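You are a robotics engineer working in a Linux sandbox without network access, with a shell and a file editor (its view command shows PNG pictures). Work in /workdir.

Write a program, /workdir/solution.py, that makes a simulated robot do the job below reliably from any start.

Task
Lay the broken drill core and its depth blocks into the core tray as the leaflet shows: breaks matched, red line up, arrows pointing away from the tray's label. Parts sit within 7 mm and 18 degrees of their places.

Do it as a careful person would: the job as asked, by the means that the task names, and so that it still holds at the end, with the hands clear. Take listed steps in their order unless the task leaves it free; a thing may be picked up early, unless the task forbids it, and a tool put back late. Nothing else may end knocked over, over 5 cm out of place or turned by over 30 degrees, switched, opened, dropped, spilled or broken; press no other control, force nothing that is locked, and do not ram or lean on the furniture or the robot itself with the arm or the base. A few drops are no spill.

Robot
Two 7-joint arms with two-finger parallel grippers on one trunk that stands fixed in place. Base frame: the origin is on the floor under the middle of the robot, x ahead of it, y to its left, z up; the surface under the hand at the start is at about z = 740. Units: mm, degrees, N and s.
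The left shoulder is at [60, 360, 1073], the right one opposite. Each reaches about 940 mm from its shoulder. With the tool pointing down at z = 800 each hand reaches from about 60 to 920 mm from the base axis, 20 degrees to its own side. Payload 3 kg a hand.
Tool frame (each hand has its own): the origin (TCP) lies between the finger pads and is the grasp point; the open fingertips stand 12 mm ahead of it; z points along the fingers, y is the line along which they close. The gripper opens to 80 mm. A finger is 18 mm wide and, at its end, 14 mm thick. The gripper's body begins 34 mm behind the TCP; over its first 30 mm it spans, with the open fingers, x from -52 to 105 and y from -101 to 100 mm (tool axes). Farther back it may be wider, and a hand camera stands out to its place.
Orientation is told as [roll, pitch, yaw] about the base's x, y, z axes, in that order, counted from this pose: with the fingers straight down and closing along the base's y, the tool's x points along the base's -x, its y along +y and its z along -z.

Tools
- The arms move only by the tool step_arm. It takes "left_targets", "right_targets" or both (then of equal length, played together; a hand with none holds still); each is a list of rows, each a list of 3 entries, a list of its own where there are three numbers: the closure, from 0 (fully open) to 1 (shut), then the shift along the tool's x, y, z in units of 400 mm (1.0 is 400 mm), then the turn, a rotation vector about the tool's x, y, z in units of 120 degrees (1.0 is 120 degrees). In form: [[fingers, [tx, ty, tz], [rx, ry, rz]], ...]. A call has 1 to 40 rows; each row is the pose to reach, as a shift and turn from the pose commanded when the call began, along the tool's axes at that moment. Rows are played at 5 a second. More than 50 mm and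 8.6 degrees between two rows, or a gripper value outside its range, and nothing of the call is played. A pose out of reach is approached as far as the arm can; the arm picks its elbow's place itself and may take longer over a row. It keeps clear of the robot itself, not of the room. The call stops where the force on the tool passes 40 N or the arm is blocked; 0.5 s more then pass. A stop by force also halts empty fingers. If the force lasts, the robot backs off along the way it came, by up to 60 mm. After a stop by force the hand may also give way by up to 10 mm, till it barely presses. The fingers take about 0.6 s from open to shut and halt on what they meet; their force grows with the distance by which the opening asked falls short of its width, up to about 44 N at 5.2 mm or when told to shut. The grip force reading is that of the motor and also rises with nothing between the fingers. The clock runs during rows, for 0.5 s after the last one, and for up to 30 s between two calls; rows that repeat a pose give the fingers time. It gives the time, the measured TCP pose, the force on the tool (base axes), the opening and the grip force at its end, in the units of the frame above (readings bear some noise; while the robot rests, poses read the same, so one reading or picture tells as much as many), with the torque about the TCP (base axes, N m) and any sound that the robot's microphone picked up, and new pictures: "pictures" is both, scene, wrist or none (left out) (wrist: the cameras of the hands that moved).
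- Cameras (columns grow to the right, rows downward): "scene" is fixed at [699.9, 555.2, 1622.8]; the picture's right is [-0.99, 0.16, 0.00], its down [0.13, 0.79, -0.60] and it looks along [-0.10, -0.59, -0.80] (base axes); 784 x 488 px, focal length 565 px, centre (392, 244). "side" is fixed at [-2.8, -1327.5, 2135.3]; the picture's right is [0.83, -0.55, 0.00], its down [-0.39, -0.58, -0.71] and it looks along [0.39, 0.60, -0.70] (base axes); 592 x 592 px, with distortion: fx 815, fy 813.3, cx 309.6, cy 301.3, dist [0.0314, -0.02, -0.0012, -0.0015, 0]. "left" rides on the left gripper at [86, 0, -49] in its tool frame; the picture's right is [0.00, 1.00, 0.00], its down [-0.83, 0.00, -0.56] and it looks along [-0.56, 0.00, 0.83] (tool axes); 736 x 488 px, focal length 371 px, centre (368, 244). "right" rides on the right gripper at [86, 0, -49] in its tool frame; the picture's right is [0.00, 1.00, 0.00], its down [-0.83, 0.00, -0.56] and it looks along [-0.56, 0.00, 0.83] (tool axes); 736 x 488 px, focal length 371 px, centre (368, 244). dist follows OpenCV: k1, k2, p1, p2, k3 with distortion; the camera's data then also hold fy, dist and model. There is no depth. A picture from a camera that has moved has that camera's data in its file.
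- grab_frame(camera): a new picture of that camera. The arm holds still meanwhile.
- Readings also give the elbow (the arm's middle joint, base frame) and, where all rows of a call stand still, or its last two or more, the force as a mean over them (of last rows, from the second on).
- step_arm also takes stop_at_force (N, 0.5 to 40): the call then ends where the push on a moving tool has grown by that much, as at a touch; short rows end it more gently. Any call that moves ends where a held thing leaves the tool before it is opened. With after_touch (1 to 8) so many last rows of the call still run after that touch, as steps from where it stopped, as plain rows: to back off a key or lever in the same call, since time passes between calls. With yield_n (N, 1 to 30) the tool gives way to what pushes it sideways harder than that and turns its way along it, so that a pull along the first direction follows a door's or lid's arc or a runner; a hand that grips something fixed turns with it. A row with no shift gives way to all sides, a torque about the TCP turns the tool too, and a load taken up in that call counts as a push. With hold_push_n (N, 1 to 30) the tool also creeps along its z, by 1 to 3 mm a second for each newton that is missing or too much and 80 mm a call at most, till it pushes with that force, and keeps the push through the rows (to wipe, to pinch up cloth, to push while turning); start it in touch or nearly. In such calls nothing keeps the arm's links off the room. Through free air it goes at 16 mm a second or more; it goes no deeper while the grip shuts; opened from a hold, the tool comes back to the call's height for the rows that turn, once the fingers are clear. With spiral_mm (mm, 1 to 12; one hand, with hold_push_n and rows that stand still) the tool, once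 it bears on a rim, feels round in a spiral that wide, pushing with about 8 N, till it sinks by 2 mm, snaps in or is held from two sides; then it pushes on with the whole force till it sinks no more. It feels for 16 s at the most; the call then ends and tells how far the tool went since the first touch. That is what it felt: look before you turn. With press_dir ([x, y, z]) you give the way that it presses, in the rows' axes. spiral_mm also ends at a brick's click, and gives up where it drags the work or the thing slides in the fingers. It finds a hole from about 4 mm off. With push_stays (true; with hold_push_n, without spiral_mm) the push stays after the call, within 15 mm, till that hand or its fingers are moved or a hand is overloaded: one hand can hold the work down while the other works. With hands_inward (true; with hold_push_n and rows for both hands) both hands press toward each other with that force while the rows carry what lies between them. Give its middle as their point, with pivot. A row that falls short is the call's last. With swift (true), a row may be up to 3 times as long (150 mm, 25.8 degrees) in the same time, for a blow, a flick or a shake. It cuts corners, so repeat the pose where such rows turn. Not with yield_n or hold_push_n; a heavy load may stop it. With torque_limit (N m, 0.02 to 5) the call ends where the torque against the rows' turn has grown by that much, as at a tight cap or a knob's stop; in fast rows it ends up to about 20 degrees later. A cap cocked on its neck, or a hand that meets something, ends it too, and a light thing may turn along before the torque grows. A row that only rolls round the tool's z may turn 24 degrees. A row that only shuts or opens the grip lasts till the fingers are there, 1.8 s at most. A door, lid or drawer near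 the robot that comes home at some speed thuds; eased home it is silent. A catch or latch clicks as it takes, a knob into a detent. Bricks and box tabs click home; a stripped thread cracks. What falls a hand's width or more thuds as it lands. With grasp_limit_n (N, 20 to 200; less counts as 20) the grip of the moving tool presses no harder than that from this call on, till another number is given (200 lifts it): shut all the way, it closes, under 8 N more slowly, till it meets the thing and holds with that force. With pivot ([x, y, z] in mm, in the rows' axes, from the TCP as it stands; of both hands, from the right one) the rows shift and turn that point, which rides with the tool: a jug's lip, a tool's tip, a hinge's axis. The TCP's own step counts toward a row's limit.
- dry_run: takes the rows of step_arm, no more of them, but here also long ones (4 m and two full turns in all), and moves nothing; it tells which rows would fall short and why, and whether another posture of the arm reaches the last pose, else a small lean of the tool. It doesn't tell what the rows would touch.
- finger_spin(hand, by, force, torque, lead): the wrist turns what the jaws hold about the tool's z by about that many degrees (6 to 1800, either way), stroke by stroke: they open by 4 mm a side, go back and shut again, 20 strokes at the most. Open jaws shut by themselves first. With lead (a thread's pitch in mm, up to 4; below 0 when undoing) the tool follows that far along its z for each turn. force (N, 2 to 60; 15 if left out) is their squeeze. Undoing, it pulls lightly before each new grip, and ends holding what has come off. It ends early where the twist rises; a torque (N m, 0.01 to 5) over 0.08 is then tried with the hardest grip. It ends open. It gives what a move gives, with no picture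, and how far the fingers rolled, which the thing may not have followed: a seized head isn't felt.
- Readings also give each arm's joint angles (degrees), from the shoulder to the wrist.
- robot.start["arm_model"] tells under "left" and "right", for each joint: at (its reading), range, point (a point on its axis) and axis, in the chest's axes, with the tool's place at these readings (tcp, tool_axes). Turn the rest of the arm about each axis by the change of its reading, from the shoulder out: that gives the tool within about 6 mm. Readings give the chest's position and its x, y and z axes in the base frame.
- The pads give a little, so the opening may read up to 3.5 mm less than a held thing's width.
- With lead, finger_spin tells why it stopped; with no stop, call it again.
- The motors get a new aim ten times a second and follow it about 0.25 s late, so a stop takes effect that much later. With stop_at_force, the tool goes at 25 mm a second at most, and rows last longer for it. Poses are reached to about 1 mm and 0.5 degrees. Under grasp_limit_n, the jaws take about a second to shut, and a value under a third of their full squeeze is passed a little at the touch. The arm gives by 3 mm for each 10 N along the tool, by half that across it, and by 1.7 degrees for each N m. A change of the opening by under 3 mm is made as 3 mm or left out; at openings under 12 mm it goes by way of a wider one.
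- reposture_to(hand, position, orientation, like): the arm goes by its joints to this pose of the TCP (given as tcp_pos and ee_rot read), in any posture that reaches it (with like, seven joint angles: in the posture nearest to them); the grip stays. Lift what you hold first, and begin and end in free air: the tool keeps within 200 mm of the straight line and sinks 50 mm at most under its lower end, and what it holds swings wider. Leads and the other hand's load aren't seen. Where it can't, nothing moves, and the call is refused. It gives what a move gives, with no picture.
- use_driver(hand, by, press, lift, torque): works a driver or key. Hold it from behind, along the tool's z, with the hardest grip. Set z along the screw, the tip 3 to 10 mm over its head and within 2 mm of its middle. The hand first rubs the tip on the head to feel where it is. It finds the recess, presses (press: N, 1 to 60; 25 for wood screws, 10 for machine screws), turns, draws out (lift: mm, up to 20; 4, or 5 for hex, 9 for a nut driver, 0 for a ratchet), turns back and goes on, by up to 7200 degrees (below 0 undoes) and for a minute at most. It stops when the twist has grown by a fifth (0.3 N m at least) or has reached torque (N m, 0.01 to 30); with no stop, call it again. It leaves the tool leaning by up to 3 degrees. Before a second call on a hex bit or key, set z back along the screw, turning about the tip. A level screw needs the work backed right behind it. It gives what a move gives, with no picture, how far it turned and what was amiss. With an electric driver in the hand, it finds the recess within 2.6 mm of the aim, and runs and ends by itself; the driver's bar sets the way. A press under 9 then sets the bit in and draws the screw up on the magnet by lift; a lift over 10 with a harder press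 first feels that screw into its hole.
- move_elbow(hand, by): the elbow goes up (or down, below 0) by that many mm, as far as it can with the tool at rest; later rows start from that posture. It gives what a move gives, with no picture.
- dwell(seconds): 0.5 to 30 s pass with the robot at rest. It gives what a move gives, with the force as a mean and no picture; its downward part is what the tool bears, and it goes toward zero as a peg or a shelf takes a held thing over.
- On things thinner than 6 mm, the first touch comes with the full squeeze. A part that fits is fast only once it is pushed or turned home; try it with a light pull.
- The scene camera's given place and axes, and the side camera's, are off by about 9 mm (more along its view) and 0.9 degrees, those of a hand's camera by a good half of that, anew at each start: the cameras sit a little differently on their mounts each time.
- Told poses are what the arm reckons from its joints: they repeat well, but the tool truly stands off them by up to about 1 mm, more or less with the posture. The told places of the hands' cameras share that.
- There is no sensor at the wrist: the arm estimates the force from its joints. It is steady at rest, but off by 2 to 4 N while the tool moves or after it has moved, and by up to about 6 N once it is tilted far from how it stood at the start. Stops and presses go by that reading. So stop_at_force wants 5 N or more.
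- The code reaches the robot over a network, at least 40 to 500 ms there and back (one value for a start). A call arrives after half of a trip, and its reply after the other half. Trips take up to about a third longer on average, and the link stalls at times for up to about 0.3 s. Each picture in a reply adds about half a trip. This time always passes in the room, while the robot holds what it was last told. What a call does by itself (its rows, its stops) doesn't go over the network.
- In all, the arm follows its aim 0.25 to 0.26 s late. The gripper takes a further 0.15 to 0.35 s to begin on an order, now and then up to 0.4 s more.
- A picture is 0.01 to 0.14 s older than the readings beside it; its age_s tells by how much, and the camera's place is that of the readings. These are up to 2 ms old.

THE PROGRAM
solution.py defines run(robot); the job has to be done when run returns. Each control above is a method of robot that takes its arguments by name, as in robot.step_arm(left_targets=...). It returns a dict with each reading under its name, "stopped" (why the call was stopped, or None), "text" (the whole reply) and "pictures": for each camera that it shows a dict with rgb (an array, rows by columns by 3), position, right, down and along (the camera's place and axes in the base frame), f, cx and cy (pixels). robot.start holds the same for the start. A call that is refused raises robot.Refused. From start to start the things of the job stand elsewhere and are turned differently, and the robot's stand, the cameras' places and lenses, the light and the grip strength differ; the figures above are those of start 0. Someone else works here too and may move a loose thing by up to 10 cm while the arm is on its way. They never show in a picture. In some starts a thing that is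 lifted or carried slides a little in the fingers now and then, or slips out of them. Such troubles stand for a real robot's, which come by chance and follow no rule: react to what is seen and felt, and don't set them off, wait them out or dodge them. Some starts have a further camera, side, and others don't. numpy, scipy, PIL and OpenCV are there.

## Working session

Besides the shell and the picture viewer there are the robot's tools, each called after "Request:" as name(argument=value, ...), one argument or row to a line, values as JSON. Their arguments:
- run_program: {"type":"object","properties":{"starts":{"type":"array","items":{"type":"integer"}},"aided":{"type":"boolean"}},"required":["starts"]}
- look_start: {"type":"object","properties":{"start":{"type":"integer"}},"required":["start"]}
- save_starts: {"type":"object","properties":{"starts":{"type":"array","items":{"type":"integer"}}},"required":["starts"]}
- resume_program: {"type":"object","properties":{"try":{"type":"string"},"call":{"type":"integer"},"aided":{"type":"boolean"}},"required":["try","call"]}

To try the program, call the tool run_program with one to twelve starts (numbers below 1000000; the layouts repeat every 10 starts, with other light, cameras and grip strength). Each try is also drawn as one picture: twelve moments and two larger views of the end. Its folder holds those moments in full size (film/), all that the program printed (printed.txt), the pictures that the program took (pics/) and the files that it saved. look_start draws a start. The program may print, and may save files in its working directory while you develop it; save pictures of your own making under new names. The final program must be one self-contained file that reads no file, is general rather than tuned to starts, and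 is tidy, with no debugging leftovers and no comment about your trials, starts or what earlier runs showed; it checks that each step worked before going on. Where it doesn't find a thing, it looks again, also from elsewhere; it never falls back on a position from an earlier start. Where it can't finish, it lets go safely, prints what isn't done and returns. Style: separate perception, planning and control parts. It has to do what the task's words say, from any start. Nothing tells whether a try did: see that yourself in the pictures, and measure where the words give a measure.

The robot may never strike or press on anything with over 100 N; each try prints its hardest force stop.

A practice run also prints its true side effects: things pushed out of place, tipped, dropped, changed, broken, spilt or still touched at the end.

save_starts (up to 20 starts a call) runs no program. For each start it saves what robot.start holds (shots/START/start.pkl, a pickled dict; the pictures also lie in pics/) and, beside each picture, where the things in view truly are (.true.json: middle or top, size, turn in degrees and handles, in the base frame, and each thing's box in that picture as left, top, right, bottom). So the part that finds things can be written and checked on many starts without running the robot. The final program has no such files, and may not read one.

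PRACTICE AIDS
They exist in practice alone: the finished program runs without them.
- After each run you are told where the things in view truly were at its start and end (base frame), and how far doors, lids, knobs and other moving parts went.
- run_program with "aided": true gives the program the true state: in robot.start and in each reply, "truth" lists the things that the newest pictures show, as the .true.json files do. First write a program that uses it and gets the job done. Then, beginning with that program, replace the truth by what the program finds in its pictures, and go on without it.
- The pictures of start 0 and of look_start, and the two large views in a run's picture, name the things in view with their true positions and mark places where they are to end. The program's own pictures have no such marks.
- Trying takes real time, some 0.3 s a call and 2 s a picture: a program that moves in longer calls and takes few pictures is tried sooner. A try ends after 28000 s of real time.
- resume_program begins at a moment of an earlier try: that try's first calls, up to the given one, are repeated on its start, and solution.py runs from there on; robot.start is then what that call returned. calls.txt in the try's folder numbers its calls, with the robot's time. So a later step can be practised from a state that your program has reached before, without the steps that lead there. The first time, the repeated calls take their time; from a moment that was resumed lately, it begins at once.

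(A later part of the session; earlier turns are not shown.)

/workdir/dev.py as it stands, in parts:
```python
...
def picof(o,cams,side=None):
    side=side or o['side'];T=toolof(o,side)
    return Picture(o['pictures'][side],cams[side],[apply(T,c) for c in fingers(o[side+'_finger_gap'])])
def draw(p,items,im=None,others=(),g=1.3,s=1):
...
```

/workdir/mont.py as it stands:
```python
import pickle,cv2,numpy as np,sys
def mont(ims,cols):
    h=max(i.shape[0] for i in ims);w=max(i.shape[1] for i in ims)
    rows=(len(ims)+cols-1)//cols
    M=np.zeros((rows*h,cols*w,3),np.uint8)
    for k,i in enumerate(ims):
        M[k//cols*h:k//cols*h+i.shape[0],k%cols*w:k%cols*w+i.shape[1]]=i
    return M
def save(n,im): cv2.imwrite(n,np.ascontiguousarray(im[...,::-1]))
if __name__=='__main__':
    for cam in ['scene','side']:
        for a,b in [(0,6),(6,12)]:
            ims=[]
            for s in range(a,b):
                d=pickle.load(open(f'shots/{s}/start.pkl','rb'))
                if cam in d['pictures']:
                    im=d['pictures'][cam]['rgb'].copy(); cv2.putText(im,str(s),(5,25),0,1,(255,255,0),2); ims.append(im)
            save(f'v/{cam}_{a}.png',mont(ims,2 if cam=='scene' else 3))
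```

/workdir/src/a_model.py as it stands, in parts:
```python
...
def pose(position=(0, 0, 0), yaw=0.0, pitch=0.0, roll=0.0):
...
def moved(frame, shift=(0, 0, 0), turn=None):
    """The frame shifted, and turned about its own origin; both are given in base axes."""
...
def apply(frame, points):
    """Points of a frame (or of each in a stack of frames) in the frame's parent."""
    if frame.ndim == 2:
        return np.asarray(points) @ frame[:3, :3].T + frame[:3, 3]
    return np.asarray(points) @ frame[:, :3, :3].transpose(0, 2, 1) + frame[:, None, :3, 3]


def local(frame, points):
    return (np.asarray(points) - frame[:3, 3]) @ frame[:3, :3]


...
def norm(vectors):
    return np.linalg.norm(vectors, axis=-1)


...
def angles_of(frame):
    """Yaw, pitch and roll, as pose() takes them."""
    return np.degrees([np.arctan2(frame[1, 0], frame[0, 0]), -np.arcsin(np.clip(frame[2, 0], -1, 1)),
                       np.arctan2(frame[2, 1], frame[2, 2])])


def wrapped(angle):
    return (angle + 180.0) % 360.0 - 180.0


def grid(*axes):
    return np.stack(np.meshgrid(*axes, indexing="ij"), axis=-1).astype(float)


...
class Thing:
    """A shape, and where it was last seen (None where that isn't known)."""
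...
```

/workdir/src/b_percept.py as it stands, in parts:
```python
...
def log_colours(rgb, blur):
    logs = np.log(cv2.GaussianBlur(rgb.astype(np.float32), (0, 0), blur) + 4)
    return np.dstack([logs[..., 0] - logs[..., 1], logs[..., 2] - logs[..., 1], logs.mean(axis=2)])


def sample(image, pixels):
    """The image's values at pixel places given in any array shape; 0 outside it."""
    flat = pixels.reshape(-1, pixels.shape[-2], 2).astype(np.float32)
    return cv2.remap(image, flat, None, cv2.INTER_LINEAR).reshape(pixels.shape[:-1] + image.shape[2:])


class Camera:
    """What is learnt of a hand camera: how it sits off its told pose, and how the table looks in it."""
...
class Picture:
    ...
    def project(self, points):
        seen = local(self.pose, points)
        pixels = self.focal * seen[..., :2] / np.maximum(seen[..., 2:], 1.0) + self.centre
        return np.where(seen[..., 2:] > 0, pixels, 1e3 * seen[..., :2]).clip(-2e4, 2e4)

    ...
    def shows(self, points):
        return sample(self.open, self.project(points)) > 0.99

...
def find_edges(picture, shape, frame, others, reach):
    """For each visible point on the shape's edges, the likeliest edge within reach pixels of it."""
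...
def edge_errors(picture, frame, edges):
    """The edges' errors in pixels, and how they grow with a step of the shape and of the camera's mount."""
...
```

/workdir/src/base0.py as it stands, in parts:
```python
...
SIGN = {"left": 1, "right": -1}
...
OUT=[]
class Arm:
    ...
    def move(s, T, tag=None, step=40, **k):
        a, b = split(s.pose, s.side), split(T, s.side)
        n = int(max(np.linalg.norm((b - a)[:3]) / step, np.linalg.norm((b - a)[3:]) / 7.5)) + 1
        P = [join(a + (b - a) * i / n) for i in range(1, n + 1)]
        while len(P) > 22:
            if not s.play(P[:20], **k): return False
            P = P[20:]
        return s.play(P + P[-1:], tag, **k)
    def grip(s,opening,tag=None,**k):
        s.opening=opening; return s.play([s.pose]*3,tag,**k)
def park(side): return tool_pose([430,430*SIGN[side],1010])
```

View /workdir/v/a.png

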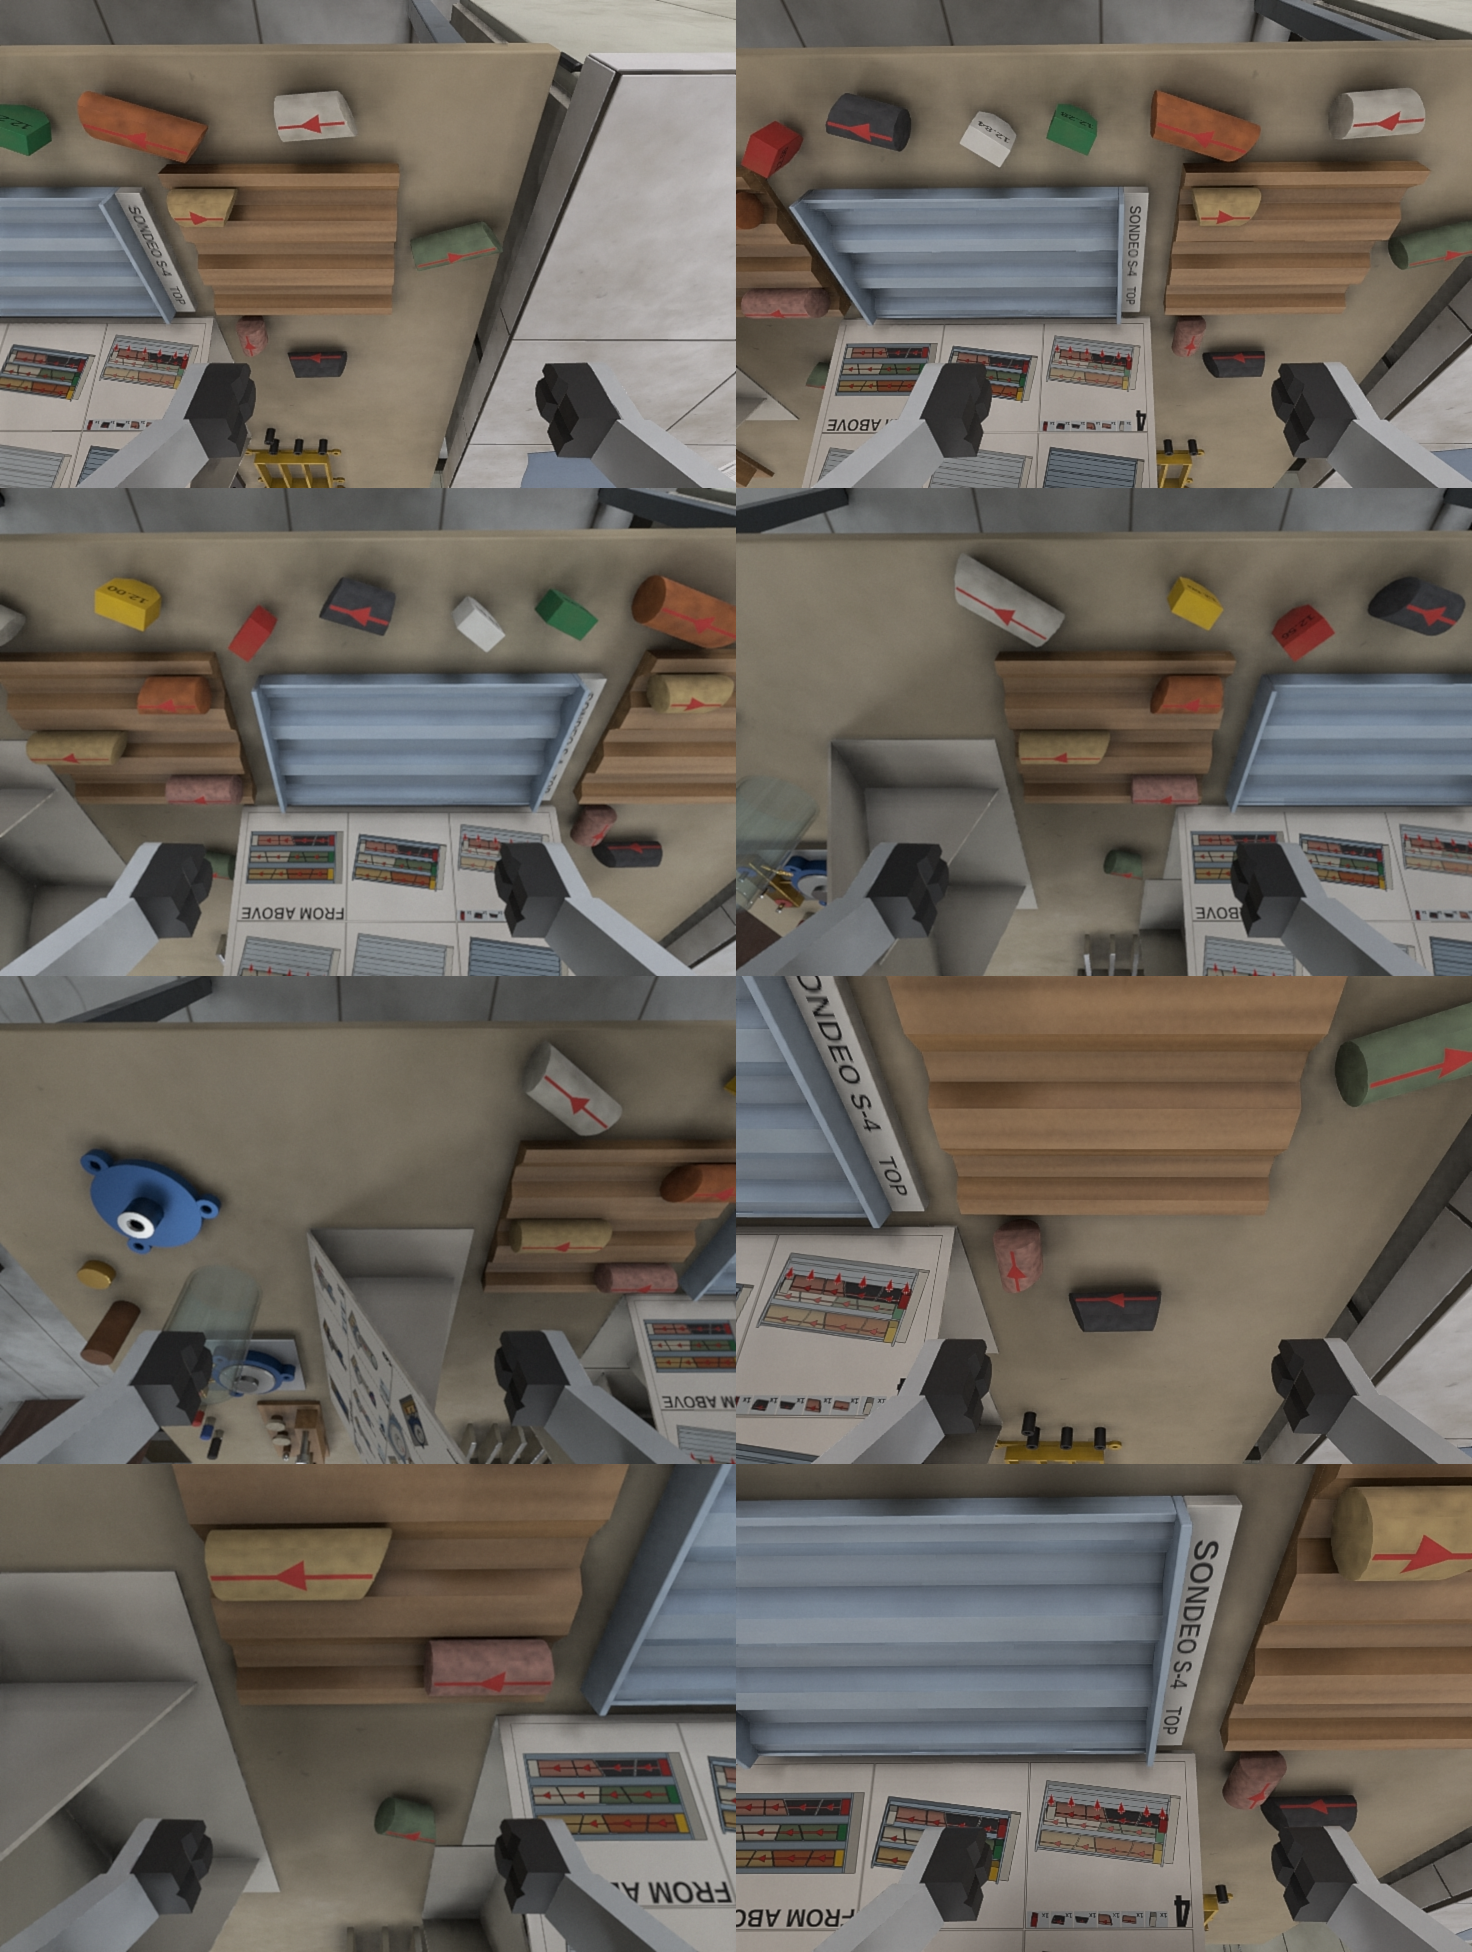

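```bash
cd /workdir && cat >> dev.py <<'E'
def load(f):
    d=pickle.load(open(f,'rb'));l,r,T=pickle.load(open(f.replace('out.pkl','cal.pkl'),'rb'))
    cams={k:Camera() for k in('left','right')};cams['left'].__dict__.update(l);cams['right'].__dict__.update(r)
    P=[picof(o,cams) for o in d['out'] if o['tag']!='finger']
    return P,T,TRUTH(int(re.search(r'start(\d+)',f)[1])),cams
def TRUTH(s):
    import json
    T={}
    for st in (s%10,s%10+10):
        for f in sorted(glob.glob(f'/workdir/shots/{st}/pics/*.true.json')):
            for t in json.load(open(f))['things']: T.setdefault(t['name'],t)
    return T
SETS=[f.replace('cal.pkl','out.pkl') for f in sorted(glob.glob('/workdir/runs/00[56]_*/cal.pkl'))]
SH={n:s for _,r in LEAFLET for n,_,s in r}
E
cat > t4.py <<'E'
from dev import *
acc={n:[] for n in SH}
for f in SETS:
    P,T,tr,cams=load(f)
    things={n:Thing(SH[n],pose(t['centre'],t['yaw'])) for n,t in tr.items()}
    for n,t in tr.items():
        if t['tilt']>3: continue
        sh=SH[n];g=things[n].pose
        V=[p for p in P if p.shows(apply(g,sh.corners)).mean()>.9]
        if len(V)<2: continue
        oth=[o for k,o in things.items() if k!=n]
        r=fit(V,sh,g,oth,reaches=(4,3,2,2))
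        A=[];b=[];W=[]
        for p in V:
            px=max(2,2.5*p.focal/norm(p.eye-r.pose[:3,3]));e=find_edges(p,sh,r.pose,oth,px)
            if not e: continue
            err,bs,_=edge_errors(p,r.pose,e);gl=bs[:,:3]@r.pose[:3,:3];q=e.points
            if isinstance(sh,Core):
                mark=abs(q[:,2]-sh.PAINT)<1e-6;pr=sh.prisms[0]
                e0=~mark&(abs(q[:,0]-pr.ends[0]-pr.slopes[0]*q[:,1])<.01);e1=~mark&(abs(q[:,0]-pr.ends[1]-pr.slopes[1]*q[:,1])<.01)
                line=mark&(abs(abs(q[:,1])-sh.LINE)<1e-6);foot=mark&~line&(abs(q[:,0]-q[mark&~line,0].min(initial=99))<1e-6);sl=mark&~line&~foot
                rad=(gl[:,1]*q[:,1]+gl[:,2]*q[:,2])/18
                J=np.column_stack([gl[:,0]*(e1*.5-e0*.5),gl[:,0]*e0*q[:,1]/57,gl[:,0]*e1*q[:,1]/57,gl[:,0]*foot,gl[:,0]*sl*(1-abs(q[:,1])/sh.ARROW_WIDTH),gl[:,1]*sl*q[:,1]/sh.ARROW_WIDTH,gl[:,1]*line*np.sign(q[:,1]),gl[:,2]*mark,rad*~mark])
            else:
                J=np.column_stack([gl[:,0]*q[:,0]/20,gl[:,1]*q[:,1]/37,gl[:,2]*q[:,2]/40])
            A.append(np.hstack([bs,J]));b.append(err);W.append(e.weights)
        A=np.concatenate(A);b=np.concatenate(b);W=np.concatenate(W);x=np.zeros(A.shape[1])
        for it in range(6):
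            w=W/(1+((b+A@x)/1.)**2)**2;H=A.T@(w[:,None]*A)+np.eye(len(x))*.02;x=-np.linalg.solve(H,A.T@(w*b))
        acc[n].append(np.r_[x[6:],r.score,local(g,r.pose[:3,3]),wrapped(angles_of(r.pose)-angles_of(g))])
for n,a in acc.items():
    a=np.array(a);print('%-22s'%n,len(a),np.median(a,0));print(' '*24,a.std(0))
E
time python t4.py
```

```text
yellow depth block     7 [-0.77 -1.35 -0.8   0.78 -0.33  0.2   0.58  0.15 -0.37  0.24]
                         [0.25 0.3  0.21 0.06 0.55 0.78 0.74 0.64 0.72 0.59]
short laterite piece   7 [-1.73 -0.11  1.03 -0.23  1.39  0.19 -0.05  0.24  0.14  0.85 -3.6   0.21  0.3   0.21  0.63 -0.24]
                         [0.46 1.03 1.4  0.42 0.62 0.41 0.34 0.16 0.13 0.04 0.88 0.81 1.17 0.51 0.75 0.5 ]
long laterite piece    7 [-2.82  1.36 -1.11  0.01  0.8   0.32  0.09  0.04 -0.04  0.81  1.73 -0.26  0.4  -0.15 -0.63 -0.16]
                         [0.55 1.17 0.62 0.35 0.51 0.27 0.25 0.12 0.21 0.05 0.61 0.51 0.85 0.39 0.86 0.58]
short sandstone piece  7 [-2.15 -0.77  0.71  0.4   0.53 -0.21 -0.31 -0.1   0.25  0.79 -1.86  0.15  0.57 -0.09 -0.67  0.62]
                         [0.39 0.39 0.27 0.29 0.78 0.31 0.62 0.14 0.18 0.04 0.71 0.43 0.45 0.51 0.87 0.23]
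long sandstone piece   7 [-1.47  0.83  0.1   0.24  0.89 -0.17 -0.26 -0.68  0.17  0.78  4.35 -0.07  1.1   0.6   0.68  0.44]
                         [0.23 0.81 0.51 0.16 0.5  0.2  0.09 0.4  0.2  0.08 0.59 0.38 0.61 0.31 0.47 0.68]
green depth block      7 [-0.68 -1.18 -1.11  0.74 -0.19 -0.13  0.41 -0.68 -0.38 -0.31]
                         [0.14 0.22 0.28 0.06 0.48 0.62 0.38 0.61 0.92 0.73]
long marl piece        7 [-1.95 -0.    0.64 -0.17  0.83 -0.13  0.26 -0.14  0.16  0.82 -3.83  0.33  0.5  -0.34 -0.28  0.21]
                         [0.27 0.74 0.5  0.11 0.4  0.11 0.31 0.3  0.1  0.07 0.46 0.5  0.31 0.26 0.77 0.75]
short marl piece       7 [-1.55  0.23 -0.85  0.02  2.54 -0.03  0.75 -0.23 -0.04  0.7   1.73  0.81  0.24  0.36  0.33  1.43]
                         [0.36 1.17 0.65 0.29 1.32 0.72 0.57 0.4  0.22 0.1  0.6  0.36 0.63 0.76 0.69 1.73]
long limestone piece   7 [-1.54 -0.49 -0.08  0.34  0.22  0.05 -0.27 -0.12  0.35  0.86 -0.64 -0.22  0.7   0.08  0.01 -0.08]
                         [0.16 0.94 0.54 0.19 0.47 0.27 0.1  0.13 0.1  0.04 0.7  0.39 0.53 0.36 0.37 0.48]
short limestone piece  7 [-0.97 -0.31  0.24  0.51  0.17 -0.38 -0.16 -0.22  0.26  0.82  3.41  0.35  0.57 -0.43  0.07  0.27]
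                         [0.18 0.65 0.7  0.22 0.45 0.1  0.53 0.2  0.24 0.08 0.63 0.64 0.32 0.55 0.56 0.64]
red depth block        7 [-0.59 -1.02 -0.74  0.8  -0.26 -0.23  0.44 -0.28  0.26 -0.89]
                         [0.09 0.22 0.28 0.04 0.55 0.4  0.53 0.42 0.52 0.74]
short basalt piece     7 [-1.44  0.17 -0.19 -0.82  2.68  0.27  0.65  0.04  0.04  0.7  -2.53  0.03  0.34  1.27  1.32 -0.03]
                         [0.56 0.49 0.99 0.44 0.9  0.27 0.15 0.2  0.08 0.05 0.38 0.42 0.53 0.78 1.2  1.51]
long basalt piece      5 [-1.64 -0.43  0.4  -0.58  3.71 -0.1   0.77 -0.14 -0.01  0.75 -1.   -0.44  0.48 -0.58 -0.77 -1.02]
                         [0.28 0.41 0.27 0.11 0.57 0.54 0.16 0.28 0.18 0.03 0.49 0.49 0.61 0.17 0.16 0.26]
short granite piece    7 [-1.74 -0.54 -0.06  0.28  0.91  0.1   0.27 -0.04  0.05  0.84  3.19  0.17  0.71 -1.15 -0.8  -0.16]
                         [0.56 0.88 0.81 0.25 1.09 0.41 0.51 0.1  0.2  0.05 0.42 0.72 0.78 0.99 1.15 0.85]
long granite piece     7 [-0.9  -0.52  0.12  0.19  0.8   0.07 -0.12 -0.07  0.28  0.87  1.14 -0.02  0.54  0.22  0.16 -0.17]
                         [0.36 0.45 0.42 0.14 0.67 0.22 0.49 0.18 0.32 0.05 0.55 0.37 0.44 0.31 0.33 0.67]
white depth block      7 [-0.07 -0.57  0.02  0.66 -0.04  0.08  0.4   0.28 -0.09  0.01]
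                         [0.18 0.09 0.36 0.05 0.38 0.14 0.39 0.36 0.3  0.21]
real	1m10.055s
user	1m9.251s
sys	0m0.724s
```

```bash
cd /workdir && cat > t5.py <<'E'
from dev import *
d=pickle.load(open('runs/004_start2/out.pkl','rb'));tr=TRUTH(2)
cams={k:Camera() for k in('left','right')};cams['right'].mount=moved(pose(),[5.59,-1.69,-2.03],[0,-.09,.63])
P=[picof(o,cams,'right') for o in d if 'right' in o['pictures']]
pts=grid(np.arange(530,600,5),np.arange(-750,250,5),[740]).reshape(-1,3)
cams['right'].table_colour=np.median(np.concatenate([sample(log_colours(p.rgb,1),p.project(pts))[p.shows(pts)] for p in P]),0)
out=[]
for n in('short laterite piece','short marl piece','long limestone piece','long granite piece','yellow depth block','red depth block'):
    t=tr[n];g=pose(t['centre'],t['yaw']);sh=SH[n]
    V=sorted([p for p in P if p.shows(apply(g,sh.corners)).mean()>.99],key=lambda p:norm(p.eye-g[:3,3]))[:5]
    r=fit(V,sh,g,reaches=(4,3,2,1));p=V[0];im=draw(p,[(sh,r.pose)],s=3)
    c=(p.project(r.pose[None,:3,3])[0]*3).astype(int);im=np.pad(im,((300,300),(300,300),(0,0)));out.append(im[c[1]+50:c[1]+550,c[0]+30:c[0]+570]);print(n,r.score,norm(p.eye-g[:3,3]))
save('v/a.png',mont(out,3))
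E
python t5.py
```

```text
short laterite piece 0.6621654168422489 123.16674323540208
short marl piece 0.7524427963001072 123.2742554907722
long limestone piece 0.7022590132929608 123.50510540899528
long granite piece 0.800775698568161 123.53172663963899
yellow depth block 0.732169169085782 123.5051238507921
red depth block 0.7354220613746052 123.37394476949798
```

View /workdir/v/a.png

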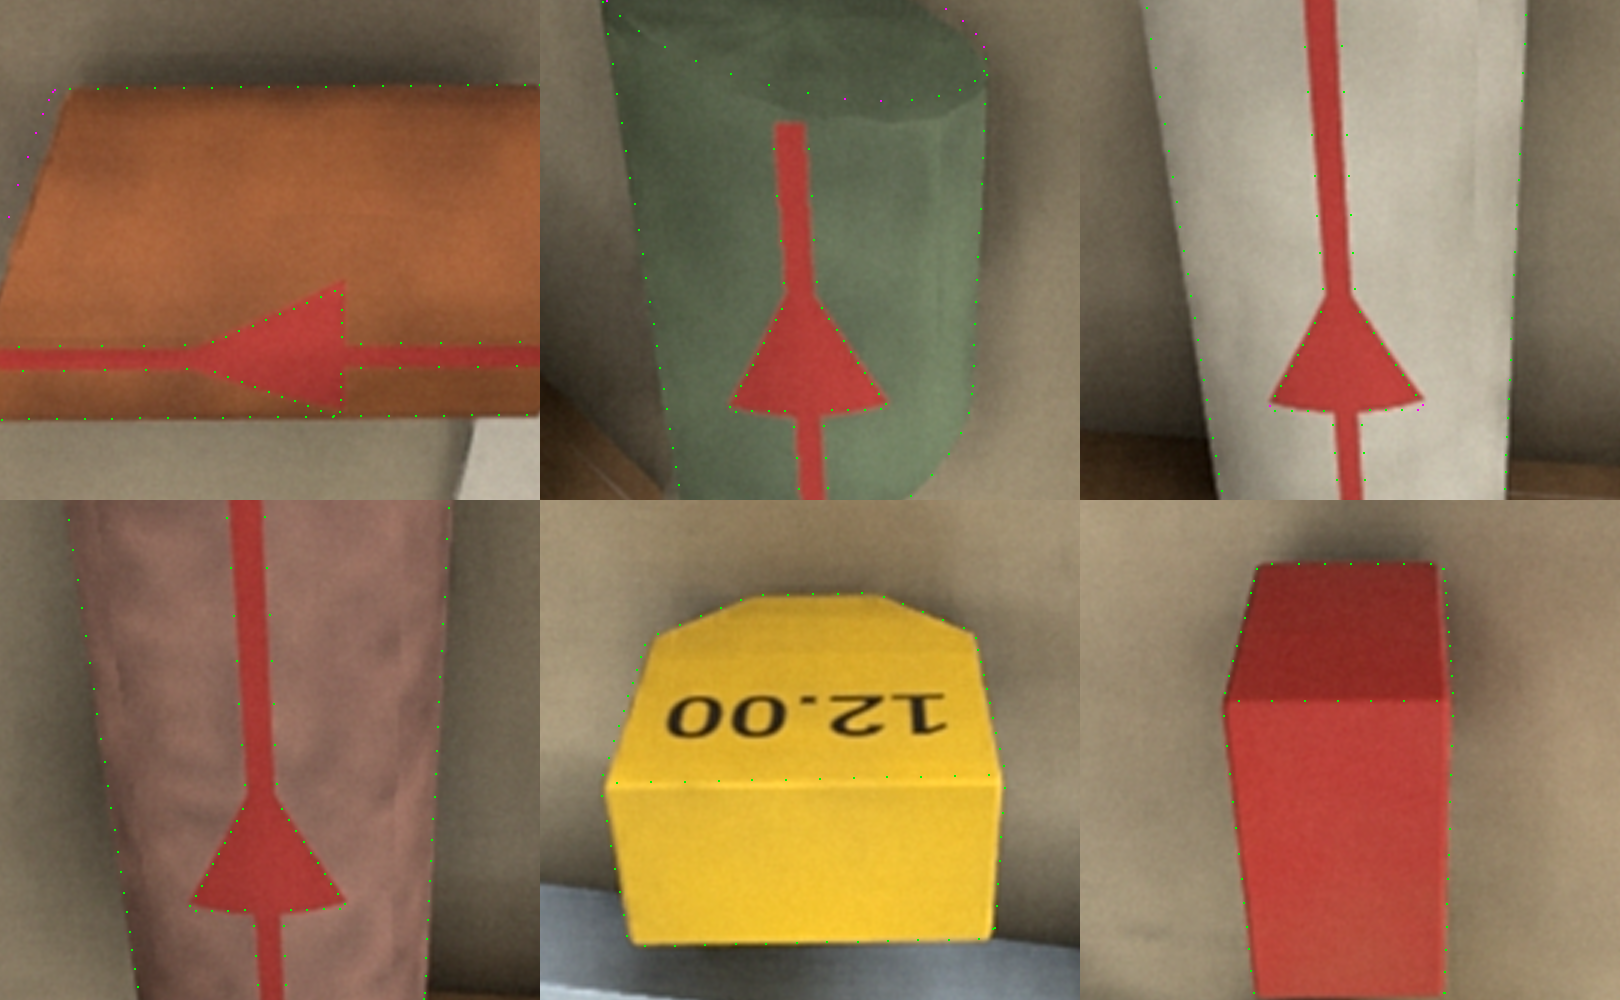

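```bash
cd /workdir && cat > src/test1.py <<'E'
TT={}
def upd(o):
    for t in o.get('truth',[]): TT[t['name']]=t
def show(n,msg=''):
    t=TT[n];print(msg,n,t['centre'],t['size'],t['yaw'],'tilt',t['tilt'],t['foot_top_z'])
D4=np.diag([-1.,1,-1,1])
def G(off=7,pitch=0,lean=0,x=0,flip=0): return pose([x,0,0],0,0,lean)@pose(pitch=pitch)@pose([0,0,off],flip)@D4
def up(T,h): T=T.copy();T[2,3]+=h;return T
def run(robot):
    upd(robot.start)
    arms={s:Arm(robot,s) for s in SIGN};a=arms['right']
    arms['left'].move(park('left'))
    n='short marl piece';show(n)
    def frame(n): t=TT[n];return pose(t['centre'],t['yaw'])
    def pick(P,g,op=52):
        a.opening=op;a.move(up(P@g,60));f0=a.force;ok=a.move(P@g,stop_at_force=8);print('  down',ok,(a.pose-P@g)[:3,3].round(1),f0,a.force)
        a.grip(0);print('  gap',a.gap,a.o['right_grasp_force'],a.force);a.move(up(P@g,60));print('  up',a.gap,a.force,a.o['clock'])
    def put(P,g,op=44):
        a.move(up(P@g,60));a.move(up(P@g,8));f0=a.force;ok=a.move(up(P@g,.5),stop_at_force=6);print('  put',ok,(a.pose-P@g)[:3,3].round(1),f0,a.force)
        a.grip(op);a.move(up(P@g,70),'x');upd(a.o)
    g=G(flip=180);pick(frame(n),g);S=pose([560,-290,758],0+180);put(S,g);show(n,'plain')
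    for lean in (-8,-12,-18,-18,-18,-18,-18,18,18,18):
        P=pose([*TT[n]['centre'][:2],758],180);pick(P,g,46);put(S@pose(roll=lean),g,42);show(n,f'rolled {lean}')
    robot.dwell(seconds=10);a.move(a.pose,'x');upd(a.o);show(n,'later')
    n='long limestone piece';g=G(flip=180);S=frame(n)
    for lean in (18,18,18,18):
        P=pose([*TT[n]['centre'][:2],758],-174);pick(P@pose(roll=-lean),g,44);put(S@pose(roll=lean),g,42);show(n,f'rolled {2*lean}')
    # finger depth on the bare table
    for lean in (0,10,20,30):
        a.opening=40;T=pose([620,-500,790],0,0,lean)@D4 if 0 else pose([560,-700,790],0,0,lean)@D4
        a.move(up(T,50));a.move(T);a.move(up(T,-50),stop_at_force=5,step=2);print('lean',lean,a.pose[:3,3].round(1),a.gap,a.force);a.move(up(T,50))
    pickle.dump(OUT,open('out.pkl','wb'))
E
cat src/base0.py src/test1.py > solution.py
```

```text
(no output)
```

Request:
run_program(
  starts=[2],
  aided=true,
)

```text
start 2: the program ran to its end; ended at 273 s after 154 calls; force stops 1, the hardest at 40 N; side effects: none; picture: runs/007_start2/film.png
truly, at the start (base frame, mm): yellow depth block middle [583.0, -144.0, 760.0], turned -170.0 degrees; short laterite piece middle [654.0, -594.0, 758.0], turned -168.0 degrees; long laterite piece middle [554.0, 113.0, 758.0], turned -68.0 degrees; short sandstone piece middle [850.0, 179.0, 758.0], turned -175.0 degrees; long sandstone piece middle [700.0, -470.0, 766.0], turned -90.0 degrees; green depth block middle [535.0, -2.0, 760.0], turned 164.0 degrees; long marl piece middle [550.0, 235.0, 758.0], turned -13.0 degrees; short marl piece middle [550.0, -336.0, 758.0], turned -122.0 degrees; long limestone piece middle [551.0, -436.0, 758.0], turned -174.0 degrees; short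 limestone piece middle [848.0, 369.0, 758.0], turned -54.0 degrees; red depth block middle [541.0, -203.0, 760.0], turned 148.0 degrees; short basalt piece middle [700.0, -347.0, 766.0], turned -90.0 degrees; long basalt piece middle [700.0, 156.0, 766.0], turned -90.0 degrees; short granite piece middle [768.0, 290.0, 766.0], turned 90.0 degrees; long granite piece middle [547.0, -532.0, 758.0], turned -175.0 degrees; white depth block middle [586.0, -84.0, 760.0], turned -100.0 degrees
truly, at the end (base frame, mm): yellow depth block middle [583.0, -144.0, 760.0], turned -170.0 degrees; short laterite piece middle [654.0, -594.0, 758.0], turned -168.0 degrees; long laterite piece middle [554.0, 113.0, 758.0], turned -68.0 degrees; short sandstone piece middle [850.0, 179.0, 758.0], turned -175.0 degrees; long sandstone piece middle [700.0, -470.0, 766.0], turned -90.0 degrees; green depth block middle [535.0, -2.0, 760.0], turned 164.0 degrees; long marl piece middle [550.0, 235.0, 758.0], turned -13.0 degrees; short marl piece middle [563.0, -294.0, 758.0], turned -179.0 degrees; long limestone piece middle [550.0, -438.0, 758.0], turned -174.0 degrees; short limestone piece middle [848.0, 369.0, 758.0], turned -54.0 degrees; red depth block middle [538.0, -215.0, 760.0], turned 148.0 degrees; short basalt piece middle [700.0, -347.0, 766.0], turned -90.0 degrees; long basalt piece middle [700.0, 156.0, 766.0], turned -90.0 degrees; short granite piece middle [768.0, 290.0, 766.0], turned 90.0 degrees; long granite piece middle [548.0, -532.0, 758.0], turned -175.0 degrees; white depth block middle [586.0, -84.0, 760.0], turned -100.0 degrees
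olled 36 long limestone piece [550.0, -438.0, 758.0] [93.0, 36.0, 36.0] -174.0 tilt 144 [733.0, 783.0]
  ! 241.5 None ['stops so far: 1, the hardest at 40 N']
  ! 242.7 None ['stops so far: 1, the hardest at 40 N']
  ! 247.8 stopped in row 20 (right hand): the force on the tool changed by as much as was asked; the commanded pose now lies on the row's line, as far along as the tool got ['stops so far: 1, the hardest at 40 N', "stopped in row 20 (right hand): the force on the tool changed by as much as was asked; the commanded pose now lies on the row's line, as far along as the tool got"]
lean 0 [ 560.9 -700.   752.5] 41.4 [ 1.4  1.7 -0.3]
  ! 249.3 None ['stops so far: 1, the hardest at 40 N']
  ! 250.6 None ['stops so far: 1, the hardest at 40 N']
  ! 251.8 None ['stops so far: 1, the hardest at 40 N']
  ! 256.3 stopped in row 19 (right hand): the force on the tool changed by as much as was asked; the commanded pose now lies on the row's line, as far along as the tool got ['stops so far: 1, the hardest at 40 N', "stopped in row 19 (right hand): the force on the tool changed by as much as was asked; the commanded pose now lies on the row's line, as far along as the tool got"]
lean 10 [ 559.6 -699.9  758. ] 41.4 [ 1.5  1.3 -0.1]
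  ! 257.7 None ['stops so far: 1, the hardest at 40 N']
  ! 259.0 None ['stops so far: 1, the hardest at 40 N']
  ! 260.4 None ['stops so far: 1, the hardest at 40 N']
  ! 264.3 stopped in row 16 (right hand): the force on the tool changed by as much as was asked; the commanded pose now lies on the row's line, as far along as the tool got ['stops so far: 1, the hardest at 40 N', "stopped in row 16 (right hand): the force on the tool changed by as much as was asked; the commanded pose now lies on the row's line, as far along as the tool got"]
lean 20 [ 560.6 -700.6  763.7] 41.4 [2.  1.2 1.1]
  ! 265.6 None ['stops so far: 1, the hardest at 40 N']
  ! 266.9 None ['stops so far: 1, the hardest at 40 N']
  ! 268.1 None ['stops so far: 1, the hardest at 40 N']
  ! 271.4 stopped in row 13 (right hand): the force on the tool changed by as much as was asked; the commanded pose now lies on the row's line, as far along as the tool got ['stops so far: 1, the hardest at 40 N', "stopped in row 13 (right hand): the force on the tool changed by as much as was asked; the commanded pose now lies on the row's line, as far along as the tool got"]
lean 30 [ 559.4 -699.7  768.4] 41.4 [1.  0.8 0.8]
  ! 272.7 None ['stops so far: 1, the hardest at 40 N']
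```

```bash
cd /workdir && grep -v "None \['stops so far" runs/007_start2/printed.txt | cut -c1-260 | head -120
```

```text
 short marl piece [550.0, -336.0, 758.0] [66.0, 36.0, 36.0] -122.0 tilt 0 [740.0, 776.0]
  down True [0.6 0.4 0.5] [1.5 1.9 0.8] [0.6 2.9 0.5]
  gap 35.6 36.5 [0.8 3.2 0.4]
  up 35.6 [ 1.7  1.2 -2. ] 10.4
  put True [-0.2  0.1  1. ] [ 0.9  1.1 -2.1] [ 0.3  0.5 -1.9]
plain short marl piece [559.0, -290.0, 758.0] [66.0, 36.0, 36.0] -180.0 tilt 0 [740.0, 776.0]
  down True [-0.6  0.4  0.4] [ 2.5  0.7 -1. ] [1.6 2.9 0.8]
  gap 35.6 35.6 [1.4 3.1 0.8]
  up 35.6 [-0.6 -0.7 -3. ] 25.4
  put True [0.2 0.4 1. ] [-0.7  0.6 -1.6] [-0.2  1.2 -0.9]
rolled -8 short marl piece [561.0, -330.0, 758.0] [66.0, 36.0, 36.0] -180.0 tilt 137 [733.0, 784.0]
  down True [ 0.1 -0.1  0. ] [ 0.   3.5 -0.3] [ 1.  -0.6  1.3]
  gap 35.6 36.2 [ 0.7 -0.7  1.6]
  up 35.6 [-0.7  0.1 -1.8] 39.5
  put True [0.  0.4 0.8] [ 0.1  1.  -0.3] [-1.5  1.   0.5]
rolled -12 short marl piece [560.0, -267.0, 758.0] [66.0, 36.0, 36.0] 180.0 tilt 78 [737.0, 780.0]
  down True [-0.5  0.9 -0.3] [ 1.   1.7 -0.4] [2.1 0.9 0.2]
  gap 35.6 35.9 [2.  0.9 0.6]
  up 35.6 [-0.7  1.2 -3.3] 53.9
  put True [-0.2  0.2  0.5] [-0.7  2.1 -1. ] [-0.7  1.4  0.5]
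rolled -18 short marl piece [560.0, -290.0, 758.0] [66.0, 36.0, 36.0] -180.0 tilt 90 [740.0, 776.0]
  down True [-0.5  0.4  0.3] [2.3 1.6 0.9] [ 1.  1. -1.]
  gap 35.6 36.0 [ 1.5  0.8 -0.3]
  up 35.6 [ 0.8  1.8 -0.9] 69.3
  put True [ 0.  -0.3  0.6] [ 1.7  2.2 -1. ] [ 2.8  1.9 -0.9]
rolled -18 short marl piece [561.0, -290.0, 758.0] [66.0, 36.0, 36.0] -180.0 tilt 108 [735.0, 781.0]
  down True [-0.9  0.   0.2] [ 0.5  2.5 -1. ] [1.  1.  0.9]
  gap 35.6 35.8 [0.4 1.2 1.1]
  up 35.6 [ 1.3 -0.2 -2.5] 84.2
  put True [ 0.  -0.3  0.6] [ 0.6 -0.1  0.1] [0.  0.2 0.8]
rolled -18 short marl piece [561.0, -281.0, 758.0] [66.0, 36.0, 36.0] -180.0 tilt 97 [738.0, 778.0]
  down True [-0.3  0.5 -0.5] [0.8 2.2 0.2] [-0.7  2.5  1.4]
  gap 35.6 36.2 [-1.9  2.3  4.1]
  up 35.6 [ 0.9  0.8 -3. ] 98.8
  put True [-0.7 -0.1  0.7] [ 1.1  1.  -1.1] [1.  2.1 0.2]
rolled -18 short marl piece [560.0, -290.0, 758.0] [66.0, 36.0, 36.0] -180.0 tilt 108 [735.0, 781.0]
  down True [-0.3  0.3 -0.6] [ 0.5  1.6 -1.1] [ 1.8  4.  -0.2]
  gap 35.6 36.4 [ 1.3  3.6 -1.4]
  up 35.6 [-0.8  1.  -2.2] 113.3
  put True [ 0.1 -0.   0.4] [-0.8  2.3 -0.2] [-0.8  3.2  0.1]
rolled -18 short marl piece [560.0, -275.0, 758.0] [66.0, 36.0, 36.0] 180.0 tilt 79 [737.0, 779.0]
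  down True [-0.6 -0.2 -1.3] [ 1.6 -0.4 -0.3] [ 2.5  0.9 -0.6]
  gap 35.6 36.3 [ 1.8  0.7 -0.2]
  up 35.6 [-0.5  1.  -3.9] 127.9
  ! 131.8 stopped in row 2 (right hand): the force on the tool changed by as much as was asked; the commanded pose now lies on the row's line, as far along as the tool got ["stopped in row 2 (right hand): the force on the tool changed by as much as was asked; 
  put False [1.7 1.6 8.2] [0.7 1.4 1.3] [-2.2  4.  -3.5]
rolled 18 short marl piece [562.0, -292.0, 758.0] [66.0, 36.0, 36.0] -180.0 tilt 72 [735.0, 781.0]
  down True [0.4 0.5 0.4] [1.2 2.9 1.1] [ 0.5  0.3 -1.6]
  gap 35.6 36.4 [ 0.1  0.6 -1.5]
  up 35.6 [ 1.8  1.9 -1.4] 142.7
  ! 146.6 stopped in row 2 (right hand): the force on the tool changed by as much as was asked; the commanded pose now lies on the row's line, as far along as the tool got ["stopped in row 2 (right hand): the force on the tool changed by as much as was asked; 
  put False [0.8 1.  7. ] [ 5.1  1.9 -1.1] [ 1.8  0.6 -2.9]
rolled 18 short marl piece [560.0, -294.0, 758.0] [66.0, 36.0, 36.0] 180.0 tilt 71 [735.0, 781.0]
  down True [-0.8 -0.3 -0.3] [ 1.6  0.3 -1.1] [-0.1  1.2 -0.5]
  gap 35.6 36.2 [ 0.2  1.2 -0.6]
  up 35.6 [ 0.7  0.9 -1.8] 157.3
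  ! 160.2 stopped in row 3 (right hand): the force on the tool passed its limit at 40 N (the readings are from after the stop); the commanded pose is now the measured one ['stops so far: 1, the hardest at 40 N', 'stopped in row 3 (right hand): the force on the
  ! 161.4 stopped in row 2 (right hand): the force on the tool changed by as much as was asked; the commanded pose now lies on the row's line, as far along as the tool got ['stops so far: 1, the hardest at 40 N', "stopped in row 2 (right hand): the force on th
  put False [0.8 1.8 6.3] [ 2.3  0.5 -4.4] [ 1.3 -0.3 -4.4]
rolled 18 short marl piece [563.0, -294.0, 758.0] [66.0, 36.0, 36.0] -179.0 tilt 73 [736.0, 781.0]
later short marl piece [563.0, -294.0, 758.0] [66.0, 36.0, 36.0] -179.0 tilt 72 [735.0, 781.0]
  ! 181.6 stopped in row 3 (right hand): the force on the tool changed by as much as was asked; the commanded pose now lies on the row's line, as far along as the tool got ['stops so far: 1, the hardest at 40 N', "stopped in row 3 (right hand): the force on th
  down False [ 0.9 -1.3  5.6] [ 2.5 -0.6  0.3] [-1.   1.8 -0.3]
  gap 35.4 35.3 [-0.8  2.3 -0.1]
  up 35.4 [ 1.   2.7 -0.8] 184.7
  ! 189.0 stopped in row 2 (right hand): the force on the tool changed by as much as was asked; the commanded pose now lies on the row's line, as far along as the tool got ['stops so far: 1, the hardest at 40 N', "stopped in row 2 (right hand): the force on th
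  put False [-0.8  0.4  5.2] [-0.7  1.9 -3.3] [-0.6  2.8 -3. ]
rolled 36 long limestone piece [550.0, -437.0, 758.0] [93.0, 36.0, 36.0] -174.0 tilt 36 [733.0, 783.0]
  ! 197.1 stopped in row 3 (right hand): the force on the tool changed by as much as was asked; the commanded pose now lies on the row's line, as far along as the tool got ['stops so far: 1, the hardest at 40 N', "stopped in row 3 (right hand): the force on th
  down False [ 0.4 -1.4  5.1] [1.9 0.3 0.7] [1.3 1.1 0.1]
  gap 35.4 36.2 [1.4 0.8 0.1]
  up 35.4 [ 1.7  2.8 -3.2] 200.1
  ! 204.4 stopped in row 2 (right hand): the force on the tool changed by as much as was asked; the commanded pose now lies on the row's line, as far along as the tool got ['stops so far: 1, the hardest at 40 N', "stopped in row 2 (right hand): the force on th
  put False [ 0.3 -0.5  4.8] [ 0.   1.8 -3.7] [ 0.1  2.1 -2.3]
rolled 36 long limestone piece [551.0, -438.0, 758.0] [93.0, 36.0, 36.0] -174.0 tilt 72 [735.0, 781.0]
  ! 212.7 stopped in row 3 (right hand): the force on the tool changed by as much as was asked; the commanded pose now lies on the row's line, as far along as the tool got ['stops so far: 1, the hardest at 40 N', "stopped in row 3 (right hand): the force on th
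  down False [ 1.  -0.4  5.2] [0.3 2.9 0.3] [ 1.5  2.7 -0.1]
  gap 35.4 36.3 [1.4 2.2 0.3]
  up 35.4 [ 1.   2.7 -2.7] 215.7
  ! 220.0 stopped in row 2 (right hand): the force on the tool changed by as much as was asked; the commanded pose now lies on the row's line, as far along as the tool got ['stops so far: 1, the hardest at 40 N', "stopped in row 2 (right hand): the force on th
  put False [-0.1 -0.5  4.7] [ 1.3  2.6 -3.3] [ 0.7  2.6 -2.7]
rolled 36 long limestone piece [550.0, -438.0, 758.0] [93.0, 36.0, 36.0] -174.0 tilt 108 [735.0, 781.0]
  ! 228.4 stopped in row 3 (right hand): the force on the tool changed by as much as was asked; the commanded pose now lies on the row's line, as far along as the tool got ['stops so far: 1, the hardest at 40 N', "stopped in row 3 (right hand): the force on th
  down False [ 1.1 -1.4  4.3] [-0.4  1.7  0.1] [ 0.   2.  -0.5]
  gap 35.4 35.9 [-0.1  1.6 -0.3]
  up 35.4 [ 0.2  3.3 -2.9] 231.8
  ! 236.1 stopped in row 2 (right hand): the force on the tool changed by as much as was asked; the commanded pose now lies on the row's line, as far along as the tool got ['stops so far: 1, the hardest at 40 N', "stopped in row 2 (right hand): the force on th
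  put False [0.  0.5 6.5] [ 1.4  2.3 -3. ] [ 0.7  1.9 -2.7]
rolled 36 long limestone piece [550.0, -438.0, 758.0] [93.0, 36.0, 36.0] -174.0 tilt 144 [733.0, 783.0]
  ! 247.8 stopped in row 20 (right hand): the force on the tool changed by as much as was asked; the commanded pose now lies on the row's line, as far along as the tool got ['stops so far: 1, the hardest at 40 N', "stopped in row 20 (right hand): the force on 
lean 0 [ 560.9 -700.   752.5] 41.4 [ 1.4  1.7 -0.3]
  ! 256.3 stopped in row 19 (right hand): the force on the tool changed by as much as was asked; the commanded pose now lies on the row's line, as far along as the tool got ['stops so far: 1, the hardest at 40 N', "stopped in row 19 (right hand): the force on 
lean 10 [ 559.6 -699.9  758. ] 41.4 [ 1.5  1.3 -0.1]
  ! 264.3 stopped in row 16 (right hand): the force on the tool changed by as much as was asked; the commanded pose now lies on the row's line, as far along as the tool got ['stops so far: 1, the hardest at 40 N', "stopped in row 16 (right hand): the force on 
lean 20 [ 560.6 -700.6  763.7] 41.4 [2.  1.2 1.1]
  ! 271.4 stopped in row 13 (right hand): the force on the tool changed by as much as was asked; the commanded pose now lies on the row's line, as far along as the tool got ['stops so far: 1, the hardest at 40 N', "stopped in row 13 (right hand): the force on 
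lean 30 [ 559.4 -699.7  768.4] 41.4 [1.  0.8 0.8]
```

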